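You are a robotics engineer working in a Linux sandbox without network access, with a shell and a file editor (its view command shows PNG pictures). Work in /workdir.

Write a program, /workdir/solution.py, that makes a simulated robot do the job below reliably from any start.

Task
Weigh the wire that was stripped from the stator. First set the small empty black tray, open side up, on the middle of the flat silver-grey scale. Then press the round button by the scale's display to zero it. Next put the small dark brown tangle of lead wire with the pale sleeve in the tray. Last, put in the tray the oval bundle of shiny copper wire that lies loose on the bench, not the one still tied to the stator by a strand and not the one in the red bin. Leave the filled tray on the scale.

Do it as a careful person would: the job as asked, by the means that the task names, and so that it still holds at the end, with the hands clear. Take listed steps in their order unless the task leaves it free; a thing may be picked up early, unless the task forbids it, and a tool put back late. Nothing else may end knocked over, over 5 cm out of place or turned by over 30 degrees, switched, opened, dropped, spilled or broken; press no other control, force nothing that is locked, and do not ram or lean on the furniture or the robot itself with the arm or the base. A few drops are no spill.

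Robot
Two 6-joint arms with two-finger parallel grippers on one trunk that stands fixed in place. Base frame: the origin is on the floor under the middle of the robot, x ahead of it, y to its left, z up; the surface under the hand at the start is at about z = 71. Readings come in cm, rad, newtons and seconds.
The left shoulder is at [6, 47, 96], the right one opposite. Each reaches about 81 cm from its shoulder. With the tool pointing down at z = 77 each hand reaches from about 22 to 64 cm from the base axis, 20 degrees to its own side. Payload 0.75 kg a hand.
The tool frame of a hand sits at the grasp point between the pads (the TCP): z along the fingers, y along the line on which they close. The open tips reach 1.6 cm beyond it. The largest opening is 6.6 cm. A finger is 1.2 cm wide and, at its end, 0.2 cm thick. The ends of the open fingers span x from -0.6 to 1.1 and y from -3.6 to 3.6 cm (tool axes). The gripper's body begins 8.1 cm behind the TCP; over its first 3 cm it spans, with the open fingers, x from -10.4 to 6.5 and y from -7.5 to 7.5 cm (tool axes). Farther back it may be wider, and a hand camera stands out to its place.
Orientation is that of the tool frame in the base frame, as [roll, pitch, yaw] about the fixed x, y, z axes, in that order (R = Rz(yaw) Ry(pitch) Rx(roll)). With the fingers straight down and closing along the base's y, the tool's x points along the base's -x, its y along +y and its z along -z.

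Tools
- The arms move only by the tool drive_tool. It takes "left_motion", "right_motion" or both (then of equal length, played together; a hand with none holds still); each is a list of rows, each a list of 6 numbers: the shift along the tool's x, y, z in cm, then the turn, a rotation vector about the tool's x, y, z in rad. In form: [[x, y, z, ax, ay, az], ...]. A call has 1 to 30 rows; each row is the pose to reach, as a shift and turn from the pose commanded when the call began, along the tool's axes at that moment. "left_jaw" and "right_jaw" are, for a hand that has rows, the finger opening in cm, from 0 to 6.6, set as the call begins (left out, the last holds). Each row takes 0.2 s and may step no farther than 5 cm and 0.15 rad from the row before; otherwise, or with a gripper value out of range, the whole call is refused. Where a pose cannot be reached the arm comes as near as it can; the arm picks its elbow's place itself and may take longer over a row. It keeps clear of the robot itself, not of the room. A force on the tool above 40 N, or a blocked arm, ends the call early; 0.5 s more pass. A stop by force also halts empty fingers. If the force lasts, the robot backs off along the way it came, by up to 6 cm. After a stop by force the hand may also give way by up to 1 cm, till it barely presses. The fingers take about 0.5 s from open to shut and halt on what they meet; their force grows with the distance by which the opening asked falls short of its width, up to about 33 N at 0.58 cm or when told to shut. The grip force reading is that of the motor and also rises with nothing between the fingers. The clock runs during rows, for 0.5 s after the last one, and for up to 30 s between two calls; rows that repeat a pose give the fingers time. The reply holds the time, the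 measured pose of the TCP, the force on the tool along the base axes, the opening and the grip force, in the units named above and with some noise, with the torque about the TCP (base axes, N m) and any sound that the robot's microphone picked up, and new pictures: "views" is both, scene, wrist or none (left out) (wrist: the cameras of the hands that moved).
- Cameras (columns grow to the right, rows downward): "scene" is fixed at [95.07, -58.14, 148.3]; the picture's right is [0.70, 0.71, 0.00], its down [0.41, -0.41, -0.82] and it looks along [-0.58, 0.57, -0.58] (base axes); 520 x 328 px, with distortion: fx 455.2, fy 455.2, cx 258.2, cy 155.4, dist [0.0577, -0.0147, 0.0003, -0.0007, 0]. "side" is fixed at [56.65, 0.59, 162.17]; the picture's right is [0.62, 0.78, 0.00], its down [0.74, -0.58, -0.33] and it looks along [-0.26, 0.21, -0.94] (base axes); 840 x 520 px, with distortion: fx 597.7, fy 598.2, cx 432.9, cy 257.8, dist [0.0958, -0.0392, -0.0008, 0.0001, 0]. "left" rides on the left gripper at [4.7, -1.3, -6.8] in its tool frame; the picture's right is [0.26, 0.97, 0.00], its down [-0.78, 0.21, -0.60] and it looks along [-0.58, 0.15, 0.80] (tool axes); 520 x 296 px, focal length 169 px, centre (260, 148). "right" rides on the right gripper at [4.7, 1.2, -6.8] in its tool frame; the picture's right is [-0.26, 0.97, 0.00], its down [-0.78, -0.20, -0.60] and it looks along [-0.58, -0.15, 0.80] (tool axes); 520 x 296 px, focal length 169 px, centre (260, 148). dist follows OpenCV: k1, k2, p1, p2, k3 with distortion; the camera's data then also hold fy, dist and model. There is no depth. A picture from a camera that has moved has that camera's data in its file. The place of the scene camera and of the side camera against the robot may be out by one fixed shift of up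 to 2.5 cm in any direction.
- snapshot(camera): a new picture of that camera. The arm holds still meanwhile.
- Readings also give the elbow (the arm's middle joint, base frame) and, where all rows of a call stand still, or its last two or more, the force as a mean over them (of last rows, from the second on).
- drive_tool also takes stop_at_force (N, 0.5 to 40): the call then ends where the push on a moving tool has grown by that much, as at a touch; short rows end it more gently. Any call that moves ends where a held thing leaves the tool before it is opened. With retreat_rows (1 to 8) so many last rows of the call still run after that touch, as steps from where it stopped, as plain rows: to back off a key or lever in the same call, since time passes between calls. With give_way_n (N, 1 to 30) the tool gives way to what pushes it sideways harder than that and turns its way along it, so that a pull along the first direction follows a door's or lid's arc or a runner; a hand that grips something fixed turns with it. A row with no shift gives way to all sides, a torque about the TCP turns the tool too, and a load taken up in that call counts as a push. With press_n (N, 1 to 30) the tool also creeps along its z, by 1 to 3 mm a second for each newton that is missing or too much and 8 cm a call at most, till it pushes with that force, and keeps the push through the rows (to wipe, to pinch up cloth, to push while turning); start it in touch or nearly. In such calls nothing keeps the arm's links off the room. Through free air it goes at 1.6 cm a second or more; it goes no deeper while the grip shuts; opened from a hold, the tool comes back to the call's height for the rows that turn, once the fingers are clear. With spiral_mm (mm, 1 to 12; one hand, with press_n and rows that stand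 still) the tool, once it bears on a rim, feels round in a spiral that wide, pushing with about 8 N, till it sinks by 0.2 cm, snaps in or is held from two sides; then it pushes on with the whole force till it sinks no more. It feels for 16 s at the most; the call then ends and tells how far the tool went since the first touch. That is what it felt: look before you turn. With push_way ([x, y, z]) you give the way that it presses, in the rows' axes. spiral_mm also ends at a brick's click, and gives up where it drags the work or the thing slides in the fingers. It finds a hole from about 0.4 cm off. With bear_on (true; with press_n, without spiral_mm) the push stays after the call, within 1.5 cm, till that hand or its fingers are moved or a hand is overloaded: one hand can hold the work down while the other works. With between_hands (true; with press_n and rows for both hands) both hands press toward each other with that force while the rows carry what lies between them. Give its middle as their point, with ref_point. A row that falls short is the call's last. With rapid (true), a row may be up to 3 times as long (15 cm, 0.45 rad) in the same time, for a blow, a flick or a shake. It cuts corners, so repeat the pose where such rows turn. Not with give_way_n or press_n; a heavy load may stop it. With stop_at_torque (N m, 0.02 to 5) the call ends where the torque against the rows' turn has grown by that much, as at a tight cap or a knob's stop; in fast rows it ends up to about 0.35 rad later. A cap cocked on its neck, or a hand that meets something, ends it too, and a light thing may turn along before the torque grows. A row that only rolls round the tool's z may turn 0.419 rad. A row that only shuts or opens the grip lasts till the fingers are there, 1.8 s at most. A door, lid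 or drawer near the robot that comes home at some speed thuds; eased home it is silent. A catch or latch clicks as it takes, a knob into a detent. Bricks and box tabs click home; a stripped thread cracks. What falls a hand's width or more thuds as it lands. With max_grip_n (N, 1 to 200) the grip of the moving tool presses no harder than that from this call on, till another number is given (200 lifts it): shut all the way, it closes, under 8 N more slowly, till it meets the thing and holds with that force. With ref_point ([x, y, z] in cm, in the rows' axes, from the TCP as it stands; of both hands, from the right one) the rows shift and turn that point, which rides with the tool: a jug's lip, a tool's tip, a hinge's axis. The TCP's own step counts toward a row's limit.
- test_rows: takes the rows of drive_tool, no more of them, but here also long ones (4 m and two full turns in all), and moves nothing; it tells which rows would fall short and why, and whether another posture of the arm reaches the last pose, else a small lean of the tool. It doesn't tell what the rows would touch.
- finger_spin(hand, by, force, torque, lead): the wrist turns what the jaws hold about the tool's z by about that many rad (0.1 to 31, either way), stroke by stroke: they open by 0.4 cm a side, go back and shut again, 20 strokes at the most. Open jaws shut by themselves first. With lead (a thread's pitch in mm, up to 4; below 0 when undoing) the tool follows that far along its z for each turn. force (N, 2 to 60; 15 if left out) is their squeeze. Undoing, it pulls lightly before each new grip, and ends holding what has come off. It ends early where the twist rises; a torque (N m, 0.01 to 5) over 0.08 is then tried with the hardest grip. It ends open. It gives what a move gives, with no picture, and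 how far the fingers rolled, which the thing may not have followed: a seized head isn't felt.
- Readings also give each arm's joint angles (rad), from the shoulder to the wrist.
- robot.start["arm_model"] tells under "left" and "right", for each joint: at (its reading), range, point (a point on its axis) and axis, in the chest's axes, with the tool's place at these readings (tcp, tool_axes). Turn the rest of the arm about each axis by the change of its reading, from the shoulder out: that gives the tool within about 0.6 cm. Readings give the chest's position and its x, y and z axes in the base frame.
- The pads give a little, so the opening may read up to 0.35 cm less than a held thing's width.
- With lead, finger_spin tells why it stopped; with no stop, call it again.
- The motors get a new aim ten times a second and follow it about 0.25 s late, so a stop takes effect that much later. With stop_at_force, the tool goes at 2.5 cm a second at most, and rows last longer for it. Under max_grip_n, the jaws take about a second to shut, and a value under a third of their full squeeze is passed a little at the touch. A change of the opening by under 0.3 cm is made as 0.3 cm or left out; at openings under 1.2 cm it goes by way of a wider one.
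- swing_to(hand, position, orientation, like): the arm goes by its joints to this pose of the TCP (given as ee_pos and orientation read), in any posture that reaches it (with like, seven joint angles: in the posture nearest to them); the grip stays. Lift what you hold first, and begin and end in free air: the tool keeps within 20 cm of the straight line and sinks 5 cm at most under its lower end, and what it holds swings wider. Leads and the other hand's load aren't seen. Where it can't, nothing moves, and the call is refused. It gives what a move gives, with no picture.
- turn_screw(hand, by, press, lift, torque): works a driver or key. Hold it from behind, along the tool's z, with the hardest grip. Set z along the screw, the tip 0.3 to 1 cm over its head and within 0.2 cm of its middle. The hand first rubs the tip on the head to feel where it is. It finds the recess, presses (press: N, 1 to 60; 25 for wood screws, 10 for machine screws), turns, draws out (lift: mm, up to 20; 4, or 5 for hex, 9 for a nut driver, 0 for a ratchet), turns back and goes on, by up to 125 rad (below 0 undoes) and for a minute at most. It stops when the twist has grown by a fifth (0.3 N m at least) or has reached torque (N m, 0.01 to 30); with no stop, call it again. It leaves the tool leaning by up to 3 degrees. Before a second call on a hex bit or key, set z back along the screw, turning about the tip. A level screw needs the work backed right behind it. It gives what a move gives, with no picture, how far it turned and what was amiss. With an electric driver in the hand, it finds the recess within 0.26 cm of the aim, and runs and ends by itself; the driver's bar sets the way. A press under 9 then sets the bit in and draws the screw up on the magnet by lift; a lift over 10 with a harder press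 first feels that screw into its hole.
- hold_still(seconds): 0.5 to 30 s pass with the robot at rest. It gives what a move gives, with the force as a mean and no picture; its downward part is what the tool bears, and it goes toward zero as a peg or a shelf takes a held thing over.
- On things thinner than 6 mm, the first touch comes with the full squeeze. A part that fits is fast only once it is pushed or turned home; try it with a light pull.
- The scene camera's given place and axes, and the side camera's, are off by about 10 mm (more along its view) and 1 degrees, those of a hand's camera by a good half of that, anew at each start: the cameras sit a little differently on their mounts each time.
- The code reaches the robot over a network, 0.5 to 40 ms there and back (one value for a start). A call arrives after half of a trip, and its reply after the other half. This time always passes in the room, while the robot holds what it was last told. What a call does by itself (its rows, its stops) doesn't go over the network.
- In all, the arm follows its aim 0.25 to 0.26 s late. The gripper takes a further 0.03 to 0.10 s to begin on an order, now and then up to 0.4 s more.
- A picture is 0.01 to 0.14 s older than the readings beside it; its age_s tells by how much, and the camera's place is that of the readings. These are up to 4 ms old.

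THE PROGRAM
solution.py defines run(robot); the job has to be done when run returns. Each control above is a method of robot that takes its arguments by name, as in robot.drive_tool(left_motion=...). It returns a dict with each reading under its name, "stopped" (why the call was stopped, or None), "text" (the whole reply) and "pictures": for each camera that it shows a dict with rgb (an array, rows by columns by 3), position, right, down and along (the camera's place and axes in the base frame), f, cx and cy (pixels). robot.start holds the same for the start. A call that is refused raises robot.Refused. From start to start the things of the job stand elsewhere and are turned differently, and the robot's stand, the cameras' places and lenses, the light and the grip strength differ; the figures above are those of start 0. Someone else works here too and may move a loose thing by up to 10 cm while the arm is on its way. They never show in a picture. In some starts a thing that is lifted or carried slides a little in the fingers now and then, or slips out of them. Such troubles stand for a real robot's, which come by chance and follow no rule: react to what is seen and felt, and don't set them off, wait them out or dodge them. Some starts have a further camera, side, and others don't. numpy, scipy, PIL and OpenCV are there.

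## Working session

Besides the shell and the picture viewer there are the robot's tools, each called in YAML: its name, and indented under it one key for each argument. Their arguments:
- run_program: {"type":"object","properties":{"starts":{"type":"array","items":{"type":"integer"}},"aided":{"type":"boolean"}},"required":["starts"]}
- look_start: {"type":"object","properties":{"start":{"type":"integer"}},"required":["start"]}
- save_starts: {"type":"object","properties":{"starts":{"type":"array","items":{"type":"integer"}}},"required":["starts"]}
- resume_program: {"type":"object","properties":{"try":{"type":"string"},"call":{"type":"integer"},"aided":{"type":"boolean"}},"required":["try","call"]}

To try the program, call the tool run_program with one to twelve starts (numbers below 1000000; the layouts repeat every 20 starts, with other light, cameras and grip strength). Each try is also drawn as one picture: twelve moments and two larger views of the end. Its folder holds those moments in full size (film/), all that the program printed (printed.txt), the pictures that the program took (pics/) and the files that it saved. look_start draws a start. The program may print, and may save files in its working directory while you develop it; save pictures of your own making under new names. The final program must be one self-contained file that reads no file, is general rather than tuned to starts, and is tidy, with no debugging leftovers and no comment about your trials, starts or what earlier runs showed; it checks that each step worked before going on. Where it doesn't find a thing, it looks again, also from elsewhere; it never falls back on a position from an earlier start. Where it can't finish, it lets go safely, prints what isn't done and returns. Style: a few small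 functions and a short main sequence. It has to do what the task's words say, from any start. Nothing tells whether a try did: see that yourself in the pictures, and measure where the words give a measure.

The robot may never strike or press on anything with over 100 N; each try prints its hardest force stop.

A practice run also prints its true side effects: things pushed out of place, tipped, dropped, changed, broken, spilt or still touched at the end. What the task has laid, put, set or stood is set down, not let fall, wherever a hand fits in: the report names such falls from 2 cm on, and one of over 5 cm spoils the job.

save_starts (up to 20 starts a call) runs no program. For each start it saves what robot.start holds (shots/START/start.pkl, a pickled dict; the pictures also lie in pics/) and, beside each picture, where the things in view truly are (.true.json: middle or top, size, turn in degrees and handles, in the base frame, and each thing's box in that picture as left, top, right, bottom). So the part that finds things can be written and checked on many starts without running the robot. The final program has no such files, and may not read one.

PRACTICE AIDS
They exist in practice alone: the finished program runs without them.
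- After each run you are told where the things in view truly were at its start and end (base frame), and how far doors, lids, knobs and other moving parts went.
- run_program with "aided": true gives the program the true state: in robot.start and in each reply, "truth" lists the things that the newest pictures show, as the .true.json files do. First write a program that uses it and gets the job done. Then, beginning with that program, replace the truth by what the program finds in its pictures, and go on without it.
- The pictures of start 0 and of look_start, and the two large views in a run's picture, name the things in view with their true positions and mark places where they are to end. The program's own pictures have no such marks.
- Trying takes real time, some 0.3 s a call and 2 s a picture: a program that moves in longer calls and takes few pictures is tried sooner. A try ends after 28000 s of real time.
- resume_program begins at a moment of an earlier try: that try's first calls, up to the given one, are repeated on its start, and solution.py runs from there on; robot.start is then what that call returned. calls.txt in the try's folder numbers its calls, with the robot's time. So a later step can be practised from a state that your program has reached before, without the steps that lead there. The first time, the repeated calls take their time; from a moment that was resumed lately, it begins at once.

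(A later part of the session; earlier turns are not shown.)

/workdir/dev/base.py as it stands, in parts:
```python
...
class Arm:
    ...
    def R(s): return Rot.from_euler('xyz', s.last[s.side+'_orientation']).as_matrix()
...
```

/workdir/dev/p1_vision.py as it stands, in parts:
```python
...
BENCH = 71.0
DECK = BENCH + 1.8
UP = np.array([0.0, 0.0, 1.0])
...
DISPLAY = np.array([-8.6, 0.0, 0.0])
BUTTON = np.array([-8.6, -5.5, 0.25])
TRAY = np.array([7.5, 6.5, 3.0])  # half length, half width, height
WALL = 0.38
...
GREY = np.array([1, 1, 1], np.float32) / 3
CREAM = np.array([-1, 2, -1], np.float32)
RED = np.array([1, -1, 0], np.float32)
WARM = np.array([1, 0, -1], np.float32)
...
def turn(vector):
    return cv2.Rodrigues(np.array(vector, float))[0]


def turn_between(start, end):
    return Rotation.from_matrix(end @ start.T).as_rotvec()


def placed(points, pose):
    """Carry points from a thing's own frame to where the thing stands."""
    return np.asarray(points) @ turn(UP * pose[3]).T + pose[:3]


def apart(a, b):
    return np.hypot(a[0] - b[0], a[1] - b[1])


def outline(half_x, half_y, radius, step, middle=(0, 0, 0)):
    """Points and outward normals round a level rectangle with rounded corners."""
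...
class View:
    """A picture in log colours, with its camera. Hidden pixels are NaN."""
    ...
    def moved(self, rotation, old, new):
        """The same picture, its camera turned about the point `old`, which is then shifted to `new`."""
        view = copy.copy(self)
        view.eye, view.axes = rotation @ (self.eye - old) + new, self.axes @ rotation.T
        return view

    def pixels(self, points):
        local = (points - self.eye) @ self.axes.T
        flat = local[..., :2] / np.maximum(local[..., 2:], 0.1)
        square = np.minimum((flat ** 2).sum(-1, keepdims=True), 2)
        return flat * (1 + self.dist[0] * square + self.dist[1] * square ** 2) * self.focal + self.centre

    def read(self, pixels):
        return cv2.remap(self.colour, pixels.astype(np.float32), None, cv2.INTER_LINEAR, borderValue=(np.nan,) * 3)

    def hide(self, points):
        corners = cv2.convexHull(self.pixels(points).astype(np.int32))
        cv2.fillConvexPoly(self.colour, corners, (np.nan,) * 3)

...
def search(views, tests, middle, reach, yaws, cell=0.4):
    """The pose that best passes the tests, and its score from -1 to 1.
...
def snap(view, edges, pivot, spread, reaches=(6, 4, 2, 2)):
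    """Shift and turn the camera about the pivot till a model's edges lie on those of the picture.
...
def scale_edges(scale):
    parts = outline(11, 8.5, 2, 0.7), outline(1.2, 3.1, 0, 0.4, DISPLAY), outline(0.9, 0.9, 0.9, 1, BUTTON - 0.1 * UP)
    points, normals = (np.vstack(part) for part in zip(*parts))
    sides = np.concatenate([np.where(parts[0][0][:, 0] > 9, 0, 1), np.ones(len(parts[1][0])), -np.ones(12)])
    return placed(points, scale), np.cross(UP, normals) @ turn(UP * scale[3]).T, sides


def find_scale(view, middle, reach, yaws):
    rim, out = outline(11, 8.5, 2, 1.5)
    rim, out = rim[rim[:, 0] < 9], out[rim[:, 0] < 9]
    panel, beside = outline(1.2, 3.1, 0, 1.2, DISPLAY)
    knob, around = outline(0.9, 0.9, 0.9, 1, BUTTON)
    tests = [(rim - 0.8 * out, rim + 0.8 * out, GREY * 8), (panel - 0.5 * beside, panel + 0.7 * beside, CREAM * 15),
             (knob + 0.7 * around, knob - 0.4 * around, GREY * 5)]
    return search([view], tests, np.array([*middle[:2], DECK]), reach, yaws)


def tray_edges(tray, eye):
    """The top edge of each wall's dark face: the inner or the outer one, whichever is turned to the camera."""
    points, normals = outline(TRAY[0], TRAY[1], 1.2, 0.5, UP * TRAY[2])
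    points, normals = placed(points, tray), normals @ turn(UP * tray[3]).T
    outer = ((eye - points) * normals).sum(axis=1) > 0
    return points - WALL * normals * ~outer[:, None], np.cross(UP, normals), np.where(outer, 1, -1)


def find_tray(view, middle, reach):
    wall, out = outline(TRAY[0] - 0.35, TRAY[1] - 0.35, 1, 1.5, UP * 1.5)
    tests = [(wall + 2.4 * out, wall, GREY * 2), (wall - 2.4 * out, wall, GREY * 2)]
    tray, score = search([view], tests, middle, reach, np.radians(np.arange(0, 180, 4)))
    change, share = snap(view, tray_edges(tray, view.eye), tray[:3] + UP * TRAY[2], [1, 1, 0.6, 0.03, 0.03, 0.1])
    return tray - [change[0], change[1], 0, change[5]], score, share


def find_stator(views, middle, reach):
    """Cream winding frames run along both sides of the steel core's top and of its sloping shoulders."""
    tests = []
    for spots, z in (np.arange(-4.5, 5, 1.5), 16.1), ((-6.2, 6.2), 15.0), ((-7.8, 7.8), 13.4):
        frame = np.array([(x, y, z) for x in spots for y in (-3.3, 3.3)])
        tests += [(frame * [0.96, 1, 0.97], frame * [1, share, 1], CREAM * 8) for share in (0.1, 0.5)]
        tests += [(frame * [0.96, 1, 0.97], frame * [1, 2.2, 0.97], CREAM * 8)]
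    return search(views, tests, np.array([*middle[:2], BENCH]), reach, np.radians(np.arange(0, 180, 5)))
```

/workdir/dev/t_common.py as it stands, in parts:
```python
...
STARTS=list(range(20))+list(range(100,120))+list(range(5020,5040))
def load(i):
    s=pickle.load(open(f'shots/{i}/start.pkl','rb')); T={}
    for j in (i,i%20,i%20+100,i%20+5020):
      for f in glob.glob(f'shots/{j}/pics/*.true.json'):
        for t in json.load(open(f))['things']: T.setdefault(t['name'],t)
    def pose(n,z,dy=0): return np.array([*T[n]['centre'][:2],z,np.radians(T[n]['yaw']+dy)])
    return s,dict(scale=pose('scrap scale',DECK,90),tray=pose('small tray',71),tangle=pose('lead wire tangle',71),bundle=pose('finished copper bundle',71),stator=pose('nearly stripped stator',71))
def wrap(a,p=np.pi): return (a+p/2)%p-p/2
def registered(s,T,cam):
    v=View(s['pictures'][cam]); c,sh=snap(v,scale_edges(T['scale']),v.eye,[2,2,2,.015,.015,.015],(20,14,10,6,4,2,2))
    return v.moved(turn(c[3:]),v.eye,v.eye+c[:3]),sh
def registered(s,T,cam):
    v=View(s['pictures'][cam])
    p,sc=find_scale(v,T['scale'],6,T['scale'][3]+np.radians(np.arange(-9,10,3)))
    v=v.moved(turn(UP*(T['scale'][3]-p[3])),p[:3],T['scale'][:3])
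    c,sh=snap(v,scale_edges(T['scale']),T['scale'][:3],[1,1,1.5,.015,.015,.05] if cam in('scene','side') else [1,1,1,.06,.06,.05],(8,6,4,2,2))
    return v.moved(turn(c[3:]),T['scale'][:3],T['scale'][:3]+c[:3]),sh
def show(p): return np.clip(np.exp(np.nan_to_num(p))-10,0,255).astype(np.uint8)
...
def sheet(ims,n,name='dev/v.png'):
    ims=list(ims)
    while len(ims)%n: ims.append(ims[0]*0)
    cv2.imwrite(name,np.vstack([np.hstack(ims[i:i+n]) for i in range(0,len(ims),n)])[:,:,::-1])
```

View /workdir/dev/v.png

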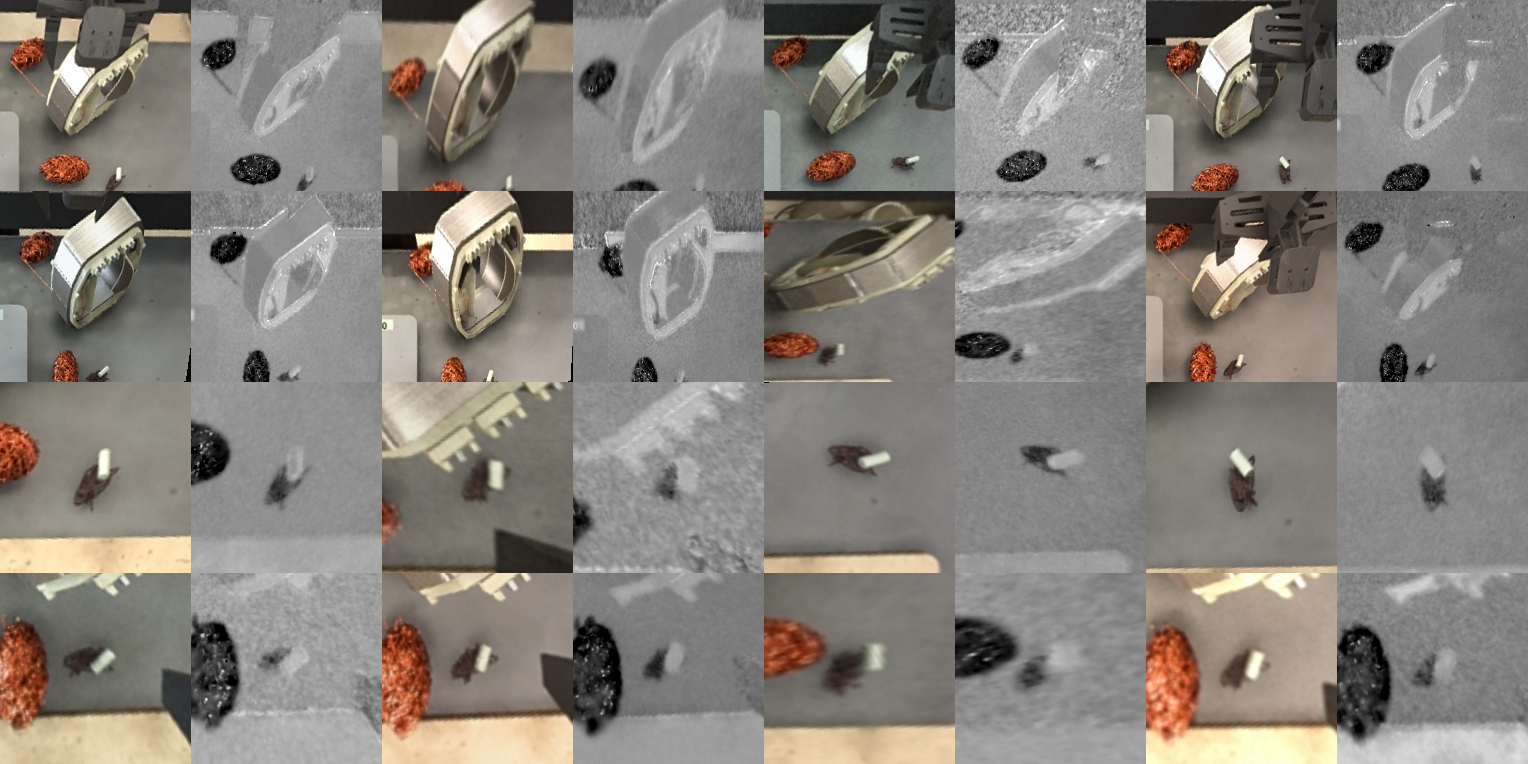

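```bash
cd /workdir; cat >> dev/p1_vision.py <<'E'


def shaped(mask, operation, across):
    """A morphological operation with a disc that is so many cells across."""
    disc = cv2.getStructuringElement(cv2.MORPH_ELLIPSE, (int(across) | 1,) * 2)
    return cv2.morphologyEx(mask.astype(np.float32), operation, disc)


def oval(points, eye, half_height):
    """Pose, length and width of the lying oval thing whose outline covers these points of its middle plane."""
    middle = points.mean(axis=0)
    slant = (middle - eye)[:2] / (middle - eye)[2] * half_height
    squares, axes = np.linalg.eigh(4 * np.cov(points[:, :2].T) - np.outer(slant, slant))
    width, length = 2 * np.sqrt(np.maximum(squares, 0))
    return np.array([*(middle - UP * half_height), np.arctan2(axes[1, 1], axes[0, 1])]), length, width


def balanced_plan(view, middle, z, reach, cell):
    """A plan with the bench's colour taken out, its grid, and where it is hidden."""
    plan, grid = view.plan(middle, z, reach, cell)
    hidden = np.isnan(plan[..., 0])
    return np.nan_to_num(plan - (0 if hidden.all() else np.median(plan[~hidden], axis=0))), grid, hidden


def copper(plan, cell):
    mask = (plan @ RED > 0.3) & (plan @ WARM > 0.6)
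    return shaped(shaped(mask, cv2.MORPH_CLOSE, 0.9 / cell), cv2.MORPH_OPEN, 2 / cell) > 0


def find_bundle(view, middle, reach, cell=0.15):
    """The loose bundle is a copper oval of 10 by 5 cm; the ball that hangs on the stator is a third smaller."""
    plan, grid, hidden = balanced_plan(view, middle, middle[2] + 2.3, reach + 6, cell)
    labels, count = ndimage.label(copper(plan, cell))
    cut = set(labels[ndimage.binary_dilation(hidden, border_value=1)])
    return [oval(grid[labels == k], view.eye, 2.3) for k in range(1, count + 1) if k not in cut]


def find_tangle(view, middle, reach, cell=0.15):
    """The tangle is a small dark maroon patch together with the pale sleeve that it touches."""
    plan, grid, hidden = balanced_plan(view, middle, middle[2] + 1.0, reach + 4, cell)
    plan = cv2.GaussianBlur(plan, (0, 0), 0.12 / cell)
    grey, cream = plan @ GREY, cv2.GaussianBlur(plan @ CREAM, (0, 0), 0.25 / cell)
    dark, pale = shaped(grey, cv2.MORPH_BLACKHAT, 4 / cell), shaped(grey, cv2.MORPH_TOPHAT, 2 / cell)
    maroon = cv2.resize(ndimage.median_filter(cream[::5, ::5], 11), cream.shape) - cream
    free = shaped(copper(plan, cell) | hidden, cv2.MORPH_DILATE, 1.3 / cell) == 0
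    likeness = cv2.GaussianBlur(np.clip(np.minimum(maroon / 0.2, dark / 0.6), -1, 1) * free, (0, 0), 0.6 / cell)
    seed = np.unravel_index(likeness.argmax(), likeness.shape)
    near = (np.linalg.norm(grid - grid[seed], axis=2) < 4) & free
    wire = near & (dark > 0.5 * np.max(dark * near)) & (maroon > -0.05)
    sleeve = shaped(near & (pale > 0.3 * np.max(dark * near)) & (maroon < 0), cv2.MORPH_OPEN, 0.6 / cell) > 0
    labels, _ = ndimage.label(shaped(wire | sleeve, cv2.MORPH_CLOSE, 0.9 / cell))
    if not labels[seed]:
        return None
    patch = labels == labels[seed]
    return (*oval(grid[patch], view.eye, 1.0), likeness[seed], (patch & sleeve).sum() * cell ** 2)
E
cat > dev/t3.py <<'E'
from t_common import *
for cam in('scene','side'):
  B=[];G=[];O=[]
  for i in STARTS:
    s,T=load(i); v,sh=registered(s,T,cam)
    if sh<0.8: continue
    r=find_bundle(v,np.array([38,22,71.]),24)
    for p,l,w in r:
        (B if apart(p,T['bundle'])<4 else O).append([apart(p,T['bundle']),np.degrees(wrap(p[3]-T['bundle'][3])),l,w,l*w])
    if not any(apart(p,T['bundle'])<1.5 for p,_,_ in r): print(cam,i,'bundle',r)
    t0=time.time(); r=find_tangle(v,np.array([42,32,71.]),22); t1=time.time()
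    if r is None: print(cam,i,'no tangle'); continue
    p,l,w,lk,sl=r; d=turn(-UP*T['tangle'][3])@(p-T['tangle'])[:3]
    o=[d[0],d[1],np.degrees(wrap(p[3]-T['tangle'][3])),l,w,lk,sl]
    if apart(p,T['tangle'])>1.5: print(cam,i,'tangle',np.array(o),p)
    else: G.append(o)
  for X in(B,O,G): print(len(X)); print(np.percentile(X,[0,10,50,90,100],axis=0))
print(t1-t0)
E
python3 dev/t3.py
```

```text
scene 0 tangle [30.69 -1.93 30.96  4.27  0.9   0.6   0.  ] [62.04 20.73 71.    2.9 ]
scene 1 tangle [ 27.39  -9.48 -75.53   2.66   1.4    0.47   0.  ] [64.1  23.91 71.    1.02]
scene 2 tangle [-29.91 -14.35 -82.72   6.14   2.12   0.6    2.95] [28.12 12.78 71.    2.29]
scene 6 no tangle
scene 12 tangle [24.08 16.77 67.47  3.43  1.16  0.4   0.  ] [66.7  10.6  71.    2.92]
scene 102 tangle [22.91  1.29 -2.6   5.38  0.    0.8   1.21] [63.17 55.28 71.   -2.59]
scene 103 tangle [ -3.59 -25.06  26.96   1.     0.     0.92   0.  ] [66.22 57.34 71.    3.05]
scene 112 tangle [24.29 17.11 82.22  2.3   0.96  0.27  0.  ] [67.07 10.45 71.   -3.1 ]
scene 114 no tangle
scene 5026 tangle [-12.52 -17.56 -35.04   7.68   1.17   0.63   0.  ] [44.92 21.73 71.    3.14]
58
[[ 0.02 -3.17  9.4   4.29 44.15]
 [ 0.11 -2.29 10.04  5.18 52.08]
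 [ 0.19 -0.34 10.29  5.41 56.07]
 [ 0.31  0.81 10.51  5.64 58.29]
 [ 0.47  2.29 10.77  6.09 62.25]]
53
[[ 26.2  -81.94   1.87   0.     0.  ]
 [ 26.53 -66.97   5.69   3.08  17.12]
 [ 28.13   8.2    7.79   3.92  30.8 ]
 [ 29.07  25.24   8.14   4.47  34.67]
 [ 30.38  45.75   8.38   4.52  36.33]]
48
[[ -0.94  -0.74 -21.69   3.65   0.     0.32   0.  ]
 [ -0.51  -0.37 -13.04   4.1    2.08   0.47   1.1 ]
 [ -0.12  -0.1   -1.99   4.78   2.43   0.71   2.54]
 [  0.24   0.28  14.17   5.71   2.65   0.81   3.24]
 [  1.21   1.17  50.3    5.96   2.96   0.87   3.8 ]]
side 1 tangle [ 35.98 -13.84  33.61   2.93   1.22   0.55   0.  ] [66.94 14.7  71.    2.93]
side 12 tangle [ 15.38  15.58 -30.63   2.47   1.68   0.66   0.  ] [64.01 18.96 71.    1.21]
side 18 tangle [-15.94  -4.33 -65.94   2.58   1.66   0.59   0.  ] [59.38 19.04 71.    1.19]
side 107 bundle [(array([18.52, 12.47, 71.  ,  1.6 ]), np.float64(5.448018672113862), np.float64(2.5837315354307555)), (array([49.49, 20.03, 71.  ,  1.82]), np.float64(4.070626981060095), np.float64(2.8794316023240936))]
side 115 no tangle
side 116 bundle [(array([18.49, 12.52, 71.  ,  1.66]), np.float64(5.710192797260808), np.float64(2.563856863859584))]
side 116 tangle [ -4.74  30.41 -28.84   6.23   2.     0.45   2.75] [16.84 16.04 71.    1.29]
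side 5020 no tangle
side 5022 tangle [-36.17  -4.43  52.26   2.92   1.16   0.34   0.  ] [17.49 17.5  71.    1.51]
side 5032 tangle [ 15.2   15.97 -35.9    2.6    1.61   0.56   0.  ] [64.37 19.2  71.    1.12]
51
[[  0.01 -75.45   4.07   2.88  11.72]
 [  0.06  -2.66   9.22   5.08  46.49]
 [  0.14  -1.43  10.01   5.3   52.84]
 [  0.59   1.42  10.29   5.48  55.83]
 [  3.49   5.27  10.56   5.71  57.4 ]]
37
[[ 26.24 -88.12   1.78   1.1    1.96]
 [ 26.55 -83.35   4.4    2.28  10.29]
 [ 28.49  -9.55   7.24   3.62  26.78]
 [ 29.71  25.95   8.12   4.43  35.77]
 [ 31.24  30.18   8.27   4.48  37.07]]
44
[[ -1.18  -0.68 -11.69   2.82   1.77   0.46   0.  ]
 [ -0.29  -0.3   -8.52   4.26   2.19   0.54   1.47]
 [ -0.05  -0.07   0.01   4.8    2.48   0.7    2.43]
 [  0.32   0.19  14.38   5.29   2.6    0.78   3.15]
 [  0.89   0.7   29.58   5.55   2.86   0.83   3.62]]
0.06431198120117188
```

```bash
cd /workdir; python3 - <<'E'
s=open('dev/p1_vision.py').read()
a=s.index('def find_scale('); b=s.index('def shaped(')
s=s[:a]+'''def find_scale(view, middle, reach, yaws):
    """A bright plate with a greenish display and a dark button."""
    rim, out = outline(11, 8.5, 2, 1.5)
    rim, out = rim[rim[:, 0] < 9], out[rim[:, 0] < 9]
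    panel, beside = outline(1.2, 3.1, 0, 1.2, DISPLAY)
    knob, around = outline(0.9, 0.9, 0.9, 1, BUTTON)
    tests = [(rim - 0.8 * out, rim + 0.8 * out, GREY * 8), (panel - 0.5 * beside, panel + 0.7 * beside, CREAM * 15),
             (knob + 0.7 * around, knob - 0.4 * around, GREY * 5)]
    scale, score = search([view], tests, np.array([*middle[:2], DECK]), reach, np.radians(yaws))
    change, share = snap(view, scale_edges(scale), scale[:3], [1, 1, 1.5, 0.03, 0.03, 0.1], (8, 6, 4, 2, 2))
    return scale - [change[0], change[1], 0, change[5]] if score > 0.5 and share > 0.7 else None


def tray_edges(tray, eye):
    """The top edge of each wall's dark face: the inner or the outer one, whichever is turned to the camera."""
    points, normals = outline(TRAY[0], TRAY[1], 1.2, 0.5, UP * TRAY[2])
    points, normals = placed(points, tray), normals @ turn(UP * tray[3]).T
    outer = ((eye - points) * normals).sum(axis=1) > 0
    return points - WALL * normals * ~outer[:, None], np.cross(UP, normals), np.where(outer, 1, -1)


def find_tray(view, middle, reach):
    """Four walls that are darker than both the floor within and the ground without."""
    wall, out = outline(TRAY[0] - 0.35, TRAY[1] - 0.35, 1, 1.5, UP * 1.5)
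    tests = [(wall + 2.4 * out, wall, GREY * 2), (wall - 2.4 * out, wall, GREY * 2)]
    tray, score = search([view], tests, middle, reach, np.radians(np.arange(0, 180, 4)))
    change, share = snap(view, tray_edges(tray, view.eye), tray[:3] + UP * TRAY[2], [1, 1, 0.6, 0.03, 0.03, 0.1])
    return tray - [change[0], change[1], 0, change[5]] if score > 0.45 and share > 0.8 else None


def find_stator(views, middle, reach):
    """Cream winding frames run along both sides of the steel core's top and of its sloping shoulders."""
    tests = []
    for spots, z in (np.arange(-4.5, 5, 1.5), 16.1), ((-6.2, 6.2), 15.0), ((-7.8, 7.8), 13.4):
        frame = np.array([(x, y, z) for x in spots for y in (-3.3, 3.3)])
        tests += [(frame * [0.96, 1, 0.97], frame * [1, share, 1], CREAM * 8) for share in (0.1, 0.5)]
        tests += [(frame * [0.96, 1, 0.97], frame * [1, 2.2, 0.97], CREAM * 8)]
    stator, score = search(views, tests, np.array([*middle[:2], BENCH]), reach, np.radians(np.arange(0, 180, 5)))
    return stator if score > 0.3 else None


'''+s[b:]
s=s.replace('''    return [oval(grid[labels == k], view.eye, 2.3) for k in range(1, count + 1) if k not in cut]
''','''    ovals = [oval(grid[labels == k], view.eye, 2.3) for k in range(1, count + 1) if k not in cut]
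    return next((pose for pose, length, width in ovals if 9 < length < 12.5 and 43 < length * width < 75), None)
''')
s=s.replace('''    maroon = cv2.resize(ndimage.median_filter(cream[::5, ::5], 11), cream.shape) - cream
''','''    maroon = np.minimum(cv2.resize(ndimage.median_filter(cream[::5, ::5], 11), cream.shape), 0.03) - cream
''')
s=s.replace('''    patch = labels == labels[seed]
    return (*oval(grid[patch], view.eye, 1.0), likeness[seed], (patch & sleeve).sum() * cell ** 2)
''','''    pose, length, width = oval(grid[labels == labels[seed]], view.eye, 1.0)
    return pose if likeness[seed] > 0.3 and 3.2 < length < 7 and 1.5 < width < 4 else None
''')
open('dev/p1_vision.py','w').write(s)
E
cat > dev/p2_motion.py <<'E'


# ---------------------------------------------------------------- the arms

OPEN = 6.6
TIP = np.array([0.42, 0.0, 1.52])  # middle of the fingers' ends, in the tool frame
JOINTS = [0, 1, 3, 4, 5, 6]
FRICTION = np.radians([0.1, 0.95, 0.35, 0.15, 0.15, 0.1])  # how far each joint trails its aim


class Failed(Exception):
    """A step didn't work."""


def pointing(yaw, pitch=0.0, roll=0.0):
    """Tool axes: fingers down and camera toward yaw, rolled about that line, then pitched forward."""
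    return turn(UP * yaw) @ np.diag([-1.0, 1.0, -1.0]) @ turn([roll, 0, 0]) @ turn([0, -pitch, 0])


def finger_edges():
    """The outline of the open fingers' ends as the hand's camera sees it, in the tool frame."""
    corners = np.array([[1.44, 4.41, -1], [0.9, 3.4, 1.52], [0.9, 3.27, 1.52], [-0.05, 3.27, 1.52], [-1.76, 3.7, -3.5]])
    pieces = [(a + share * (b - a), b - a, side) for side in (1, -1)
              for a, b in corners[[[0, 1], [2, 3], [3, 4]]] * [1, side, 1] for share in np.linspace(0.15, 0.85, 12)]
    points, tangents, sides = (np.array(part) for part in zip(*pieces))
    return points, tangents, -sides


def finger_shapes(gap):
    """Points round each finger, in the tool frame."""
    sections = [(-0.05, 0.9, 0.15, 1.52), (-0.9, 1.45, 1.2, -1), (-1.8, 2.0, 3.3, -3.5), (-2.6, 2.4, 4.3, -6)]
    shape = np.array([(x, gap / 2 + y, z) for *xs, thick, z in sections for x in xs for y in (0, thick)])
    return shape, shape * [1, -1, 1]


def lattice(*axes):
    return np.array(list(itertools.product(*axes)), float)


BODY = np.vstack([lattice((-3.5, 0, 3.5), np.linspace(-7.5, 7.5, 7), (-8, -11, -14)),  # slide of the fingers
                  lattice((-7, -10.4), (-3.3, 0, 3.3), (-8, -11, -14)),  # plate
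                  lattice([6.5], (-3, 0, 3), (-6, -9, -12)),  # camera
                  lattice((-3.5, 3.5), (-3.5, 3.5), (-17, -20, -23))])  # wrist


class Hand:
    """One arm. Its poses are (position, rotation) pairs in the scale's frame."""

    def __init__(self, robot, side):
        self.robot, self.side, self.reply = robot, side, robot.start
        model, chest = robot.start["arm_model"][side], np.array(robot.start["chest position"])
        self.zero, self.limits, points, self.axes = (np.array(model[key])[JOINTS]
                                                     for key in ("at", "range", "point", "axis"))
        self.points, self.tcp, self.tool = points + chest, model["tcp"] + chest, np.transpose(model["tool_axes"])
        self.shoulder = self.points[1]
        self.shift, self.twist = np.zeros(3), np.eye(3)  # from the pose that is read to the true one
        self.mount = np.zeros(6)  # from the camera's given place on the hand to the true one
        self.lag = np.zeros(6)

    def reading(self, name):
        return np.array(self.reply[f"{self.side}_{name}"])

    def read_pose(self):
        return self.reading("ee_pos"), Rotation.from_euler("xyz", self.reading("orientation")).as_matrix()

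    def pose(self):
        position, rotation = self.read_pose()
        return position + self.shift, self.twist @ rotation

    def forward(self, joints):
        """Position, rotation and Jacobian of the tool at these joint angles, as they would be read."""
        rotation, offset, axes, points = np.eye(3), np.zeros(3), [], []
        for axis, point, angle in zip(self.axes, self.points, joints - self.zero):
            axes.append(rotation @ axis)
            points.append(rotation @ point + offset)
            rotation = rotation @ turn(axis * angle)
            offset = points[-1] - rotation @ point
        position = rotation @ self.tcp + offset
        return position, rotation @ self.tool, np.hstack([np.cross(axes, position - points), axes]).T

    def solve(self, pose, joints=None):
        """Joint angles for a pose, and whether they reach it well inside their limits."""
        position, rotation = pose[0] - self.shift, self.twist.T @ pose[1]
        if joints is None:
            joints = np.array([0, 0, 1.6, 0, 1.5, 0.0])
            joints[0] = self.axes[0, 2] * np.arctan2(*(position - self.shoulder)[1::-1])
            joints[5] = -turn_between(self.forward(joints)[1], rotation)[2] * -np.sign(self.axes[5, 2])
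        for _ in range(25):
            here, axes, jacobian = self.forward(joints)
            error = np.r_[(position - here) / 30, turn_between(axes, rotation)]
            if abs(error).max() < 1e-4:
                return joints, bool(np.all(abs(joints - self.limits.mean(1)) < np.ptp(self.limits, axis=1) / 2 - 0.3))
            jacobian[:3] /= 30
            step = np.linalg.solve(jacobian.T @ jacobian + 1e-4 * np.eye(6), jacobian.T @ error)
            joints = np.clip(joints + step / max(1, abs(step).max() / 0.4), *self.limits.T)
        return joints, False

    def line(self, goal, pace):
        """Poses from here to the goal in a straight line, easing in and out; long turns go the wrist's own way round."""
        start, joints = self.pose(), self.reading("joint angles")[JOINTS]
        whole = turn_between(start[1], goal[1])
        roll = (self.solve(goal)[0] - joints) @ self.forward(joints)[2][5] * [1]
        yaw = whole[2] + 2 * np.pi * np.round((roll[0] - whole[2]) / (2 * np.pi))
        tilt = turn_between(turn(UP * yaw) @ start[1], goal[1])
        count = int(1.6 * max(np.linalg.norm(goal[0] - start[0]) / pace, (abs(yaw) + np.linalg.norm(tilt)) / 0.11)) + 1
        return [(start[0] + t * (goal[0] - start[0]), turn(t * tilt) @ turn(UP * yaw * t) @ start[1])
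                for t in 0.5 - 0.5 * np.cos(np.pi * np.arange(1, count + 1) / count)]

    def drive(self, rows, **options):
        self.reply = self.robot.drive_tool(**{f"{self.side}_motion": np.array(rows).tolist()}, **options)
        if self.reply["stopped"]:
            raise Failed(f"the {self.side} hand was stopped: {self.reply['stopped']}")

    def follow(self, poses):
        """Drive through the poses, aiming each joint ahead by what its friction holds it back."""
        joints = self.reading("joint angles")[JOINTS]
        origin, axes, _ = self.forward(joints + self.lag)
        rows = [np.zeros(6)]
        for pose in poses:
            before, joints = joints, self.solve(pose, joints)[0]
            self.lag = np.where(abs(joints - before) > 6e-4, FRICTION * np.sign(joints - before), self.lag)
            position, rotation, _ = self.forward(joints + self.lag)
            step = np.r_[(position - origin) @ axes, turn_between(axes, rotation) @ axes] - rows[-1]
            rows.append(rows[-1] + step / max(1, np.linalg.norm(step[:3]) / 4.9, np.linalg.norm(step[3:]) / 0.148))
        self.drive(rows[1:] + rows[-1:])

    def move(self, goal, pace=3.5, within=0.8):
        """Go straight to a pose, and correct a miss. Returns the distance that is left."""
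        for _ in range(3):
            poses = self.line(goal, pace)
            for first in range(0, len(poses), 29):
                self.follow(poses[first:first + 29])
            miss = np.linalg.norm(goal[0] - self.pose()[0])
            if miss < within:
                break
        return miss

    def grip(self, gap):
        self.drive(np.zeros((5, 6)), **{f"{self.side}_jaw": float(min(gap, OPEN))})
        return self.reading("finger_gap")

    def view(self):
        """A picture in the tool frame."""
        position, rotation = self.read_pose()
        view = View(self.robot.snapshot(camera=self.side)["pictures"][self.side])
        view = view.moved(rotation.T, position, np.zeros(3))
        return view.moved(turn(self.mount[3:]), view.eye, view.eye + self.mount[:3])

    def look(self):
        """A picture in the scale's frame, without the fingers."""
        view = self.view()
        for finger in finger_shapes(self.reading("finger_gap")):
            view.hide(np.vstack([finger + shift for shift in 0.25 * np.vstack([np.eye(3), -np.eye(3)])]))
        position, rotation = self.pose()
        return view.moved(rotation, np.zeros(3), position)

    def calibrate_camera(self):
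        """Find how the camera sits on the hand from where it sees the open fingers."""
        view = self.view()
        fits = [snap(view, finger_edges(), view.eye, [0.6] * 3 + [0.008] * 3, (first, 12, 6, 3, 2)) for first in (12, 20, 30)]
        change, share = max(fits, key=lambda fit: fit[1])
        if share > 0.85:
            self.mount += change
        return share > 0.85

    def calibrate(self, view, scale, spread):
        """Correct the hand's pose so that the scale in its view lies where it should."""
        change, share = snap(view, scale_edges(scale), self.pose()[0], spread, (8, 6, 4, 2, 2))
        if share > 0.8:
            self.shift, self.twist = self.shift + change[:3], turn(change[3:]) @ self.twist
        return share > 0.8
E
cat > dev/t4.py <<'E'
from t_common import *
exec(open('dev/p2_motion.py').read())
class Rb:
    def __init__(s,st): s.start=st
    def snapshot(s,camera): return s.start
rng=np.random.default_rng(0); ims=[]
n=0
for i in STARTS:
    s,T=load(i)
    for side in('left','right'):
        h=Hand(Rb(s),side); ok=h.calibrate_camera(); n+=ok
        if not ok: print(i,side,'fail')
        if i in (0,2,6): ims.append(show(h.look().colour))
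print(n)
for side in('left','right'):
    h=Hand(Rb(s),side); t0=time.time()
    for yaw in(-120,-60,0,60,120):
        q,ok=h.solve((np.array([40,20 if side=='left' else -20,80.]),pointing(np.radians(yaw),.2,.1))); print(side,yaw,q,ok)
    print(time.time()-t0)
for i in (2,13,16):
    s,T=load(i); v,_=registered(s,T,'scene'); im=show(v.colour).copy(); im=(255*(im/255)**.6).astype(np.uint8)
    h=Hand(Rb(s),'left'); p,R=h.pose(); c=v.pixels(p+[0,0,8]); z=3
    im=cv2.warpAffine(im,np.array([[z,0,260-z*c[0]],[0,z,148-z*c[1]]]),(520,296),flags=cv2.INTER_CUBIC)
    for X,col in((BODY,(255,0,0)),(np.vstack(finger_shapes(6.6)),(0,255,0))):
        for u in (v.pixels(X@R.T+p)-c)*z+[260,148]: cv2.circle(im,tuple(u.astype(int)),2,col,-1)
    ims.append(im)
sheet(ims,3)
E
python3 dev/t4.py
```

```text
9 left fail
11 left fail
5033 left fail
117
left -120 [ 0.58  0.57  1.66  0.24  1.01 -1.65] True
left -60 [ 0.59  0.47  1.86  0.28  0.69 -0.65] True
left 0 [ 0.7   0.43  1.93 -0.1   0.57  0.78] True
left 60 [ 0.77  0.51  1.79 -0.3   0.82  2.03] True
left 120 [ 0.74  0.61  1.58 -0.17  1.11  2.93] False
0.018336057662963867
right -120 [0.66 0.65 1.51 0.02 1.2  2.74] True
right -60 [ 0.75  0.6   1.6  -0.19  1.09  1.89] True
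right 0 [ 0.77  0.49  1.81 -0.3   0.78  0.96] True
right 60 [ 0.68  0.43  1.93 -0.04  0.56 -0.35] True
right 120 [ 0.58  0.48  1.84  0.29  0.73 -1.73] True
0.016440391540527344Traceback (most recent call last):
  File "/workdir/dev/t4.py", line 21, in <module>
    s,T=load(i); v,_=registered(s,T,'scene'); im=show(v.colour).copy(); im=(255*(im/255)**.6).astype(np.uint8)
                     ~~~~~~~~~~^^^^^^^^^^^^^
  File "/workdir/dev/t_common.py", line 18, in registered
    p,sc=find_scale(v,T['scale'],6,T['scale'][3]+np.radians(np.arange(-9,10,3)))
    ^^^^
ValueError: too many values to unpack (expected 2)
```

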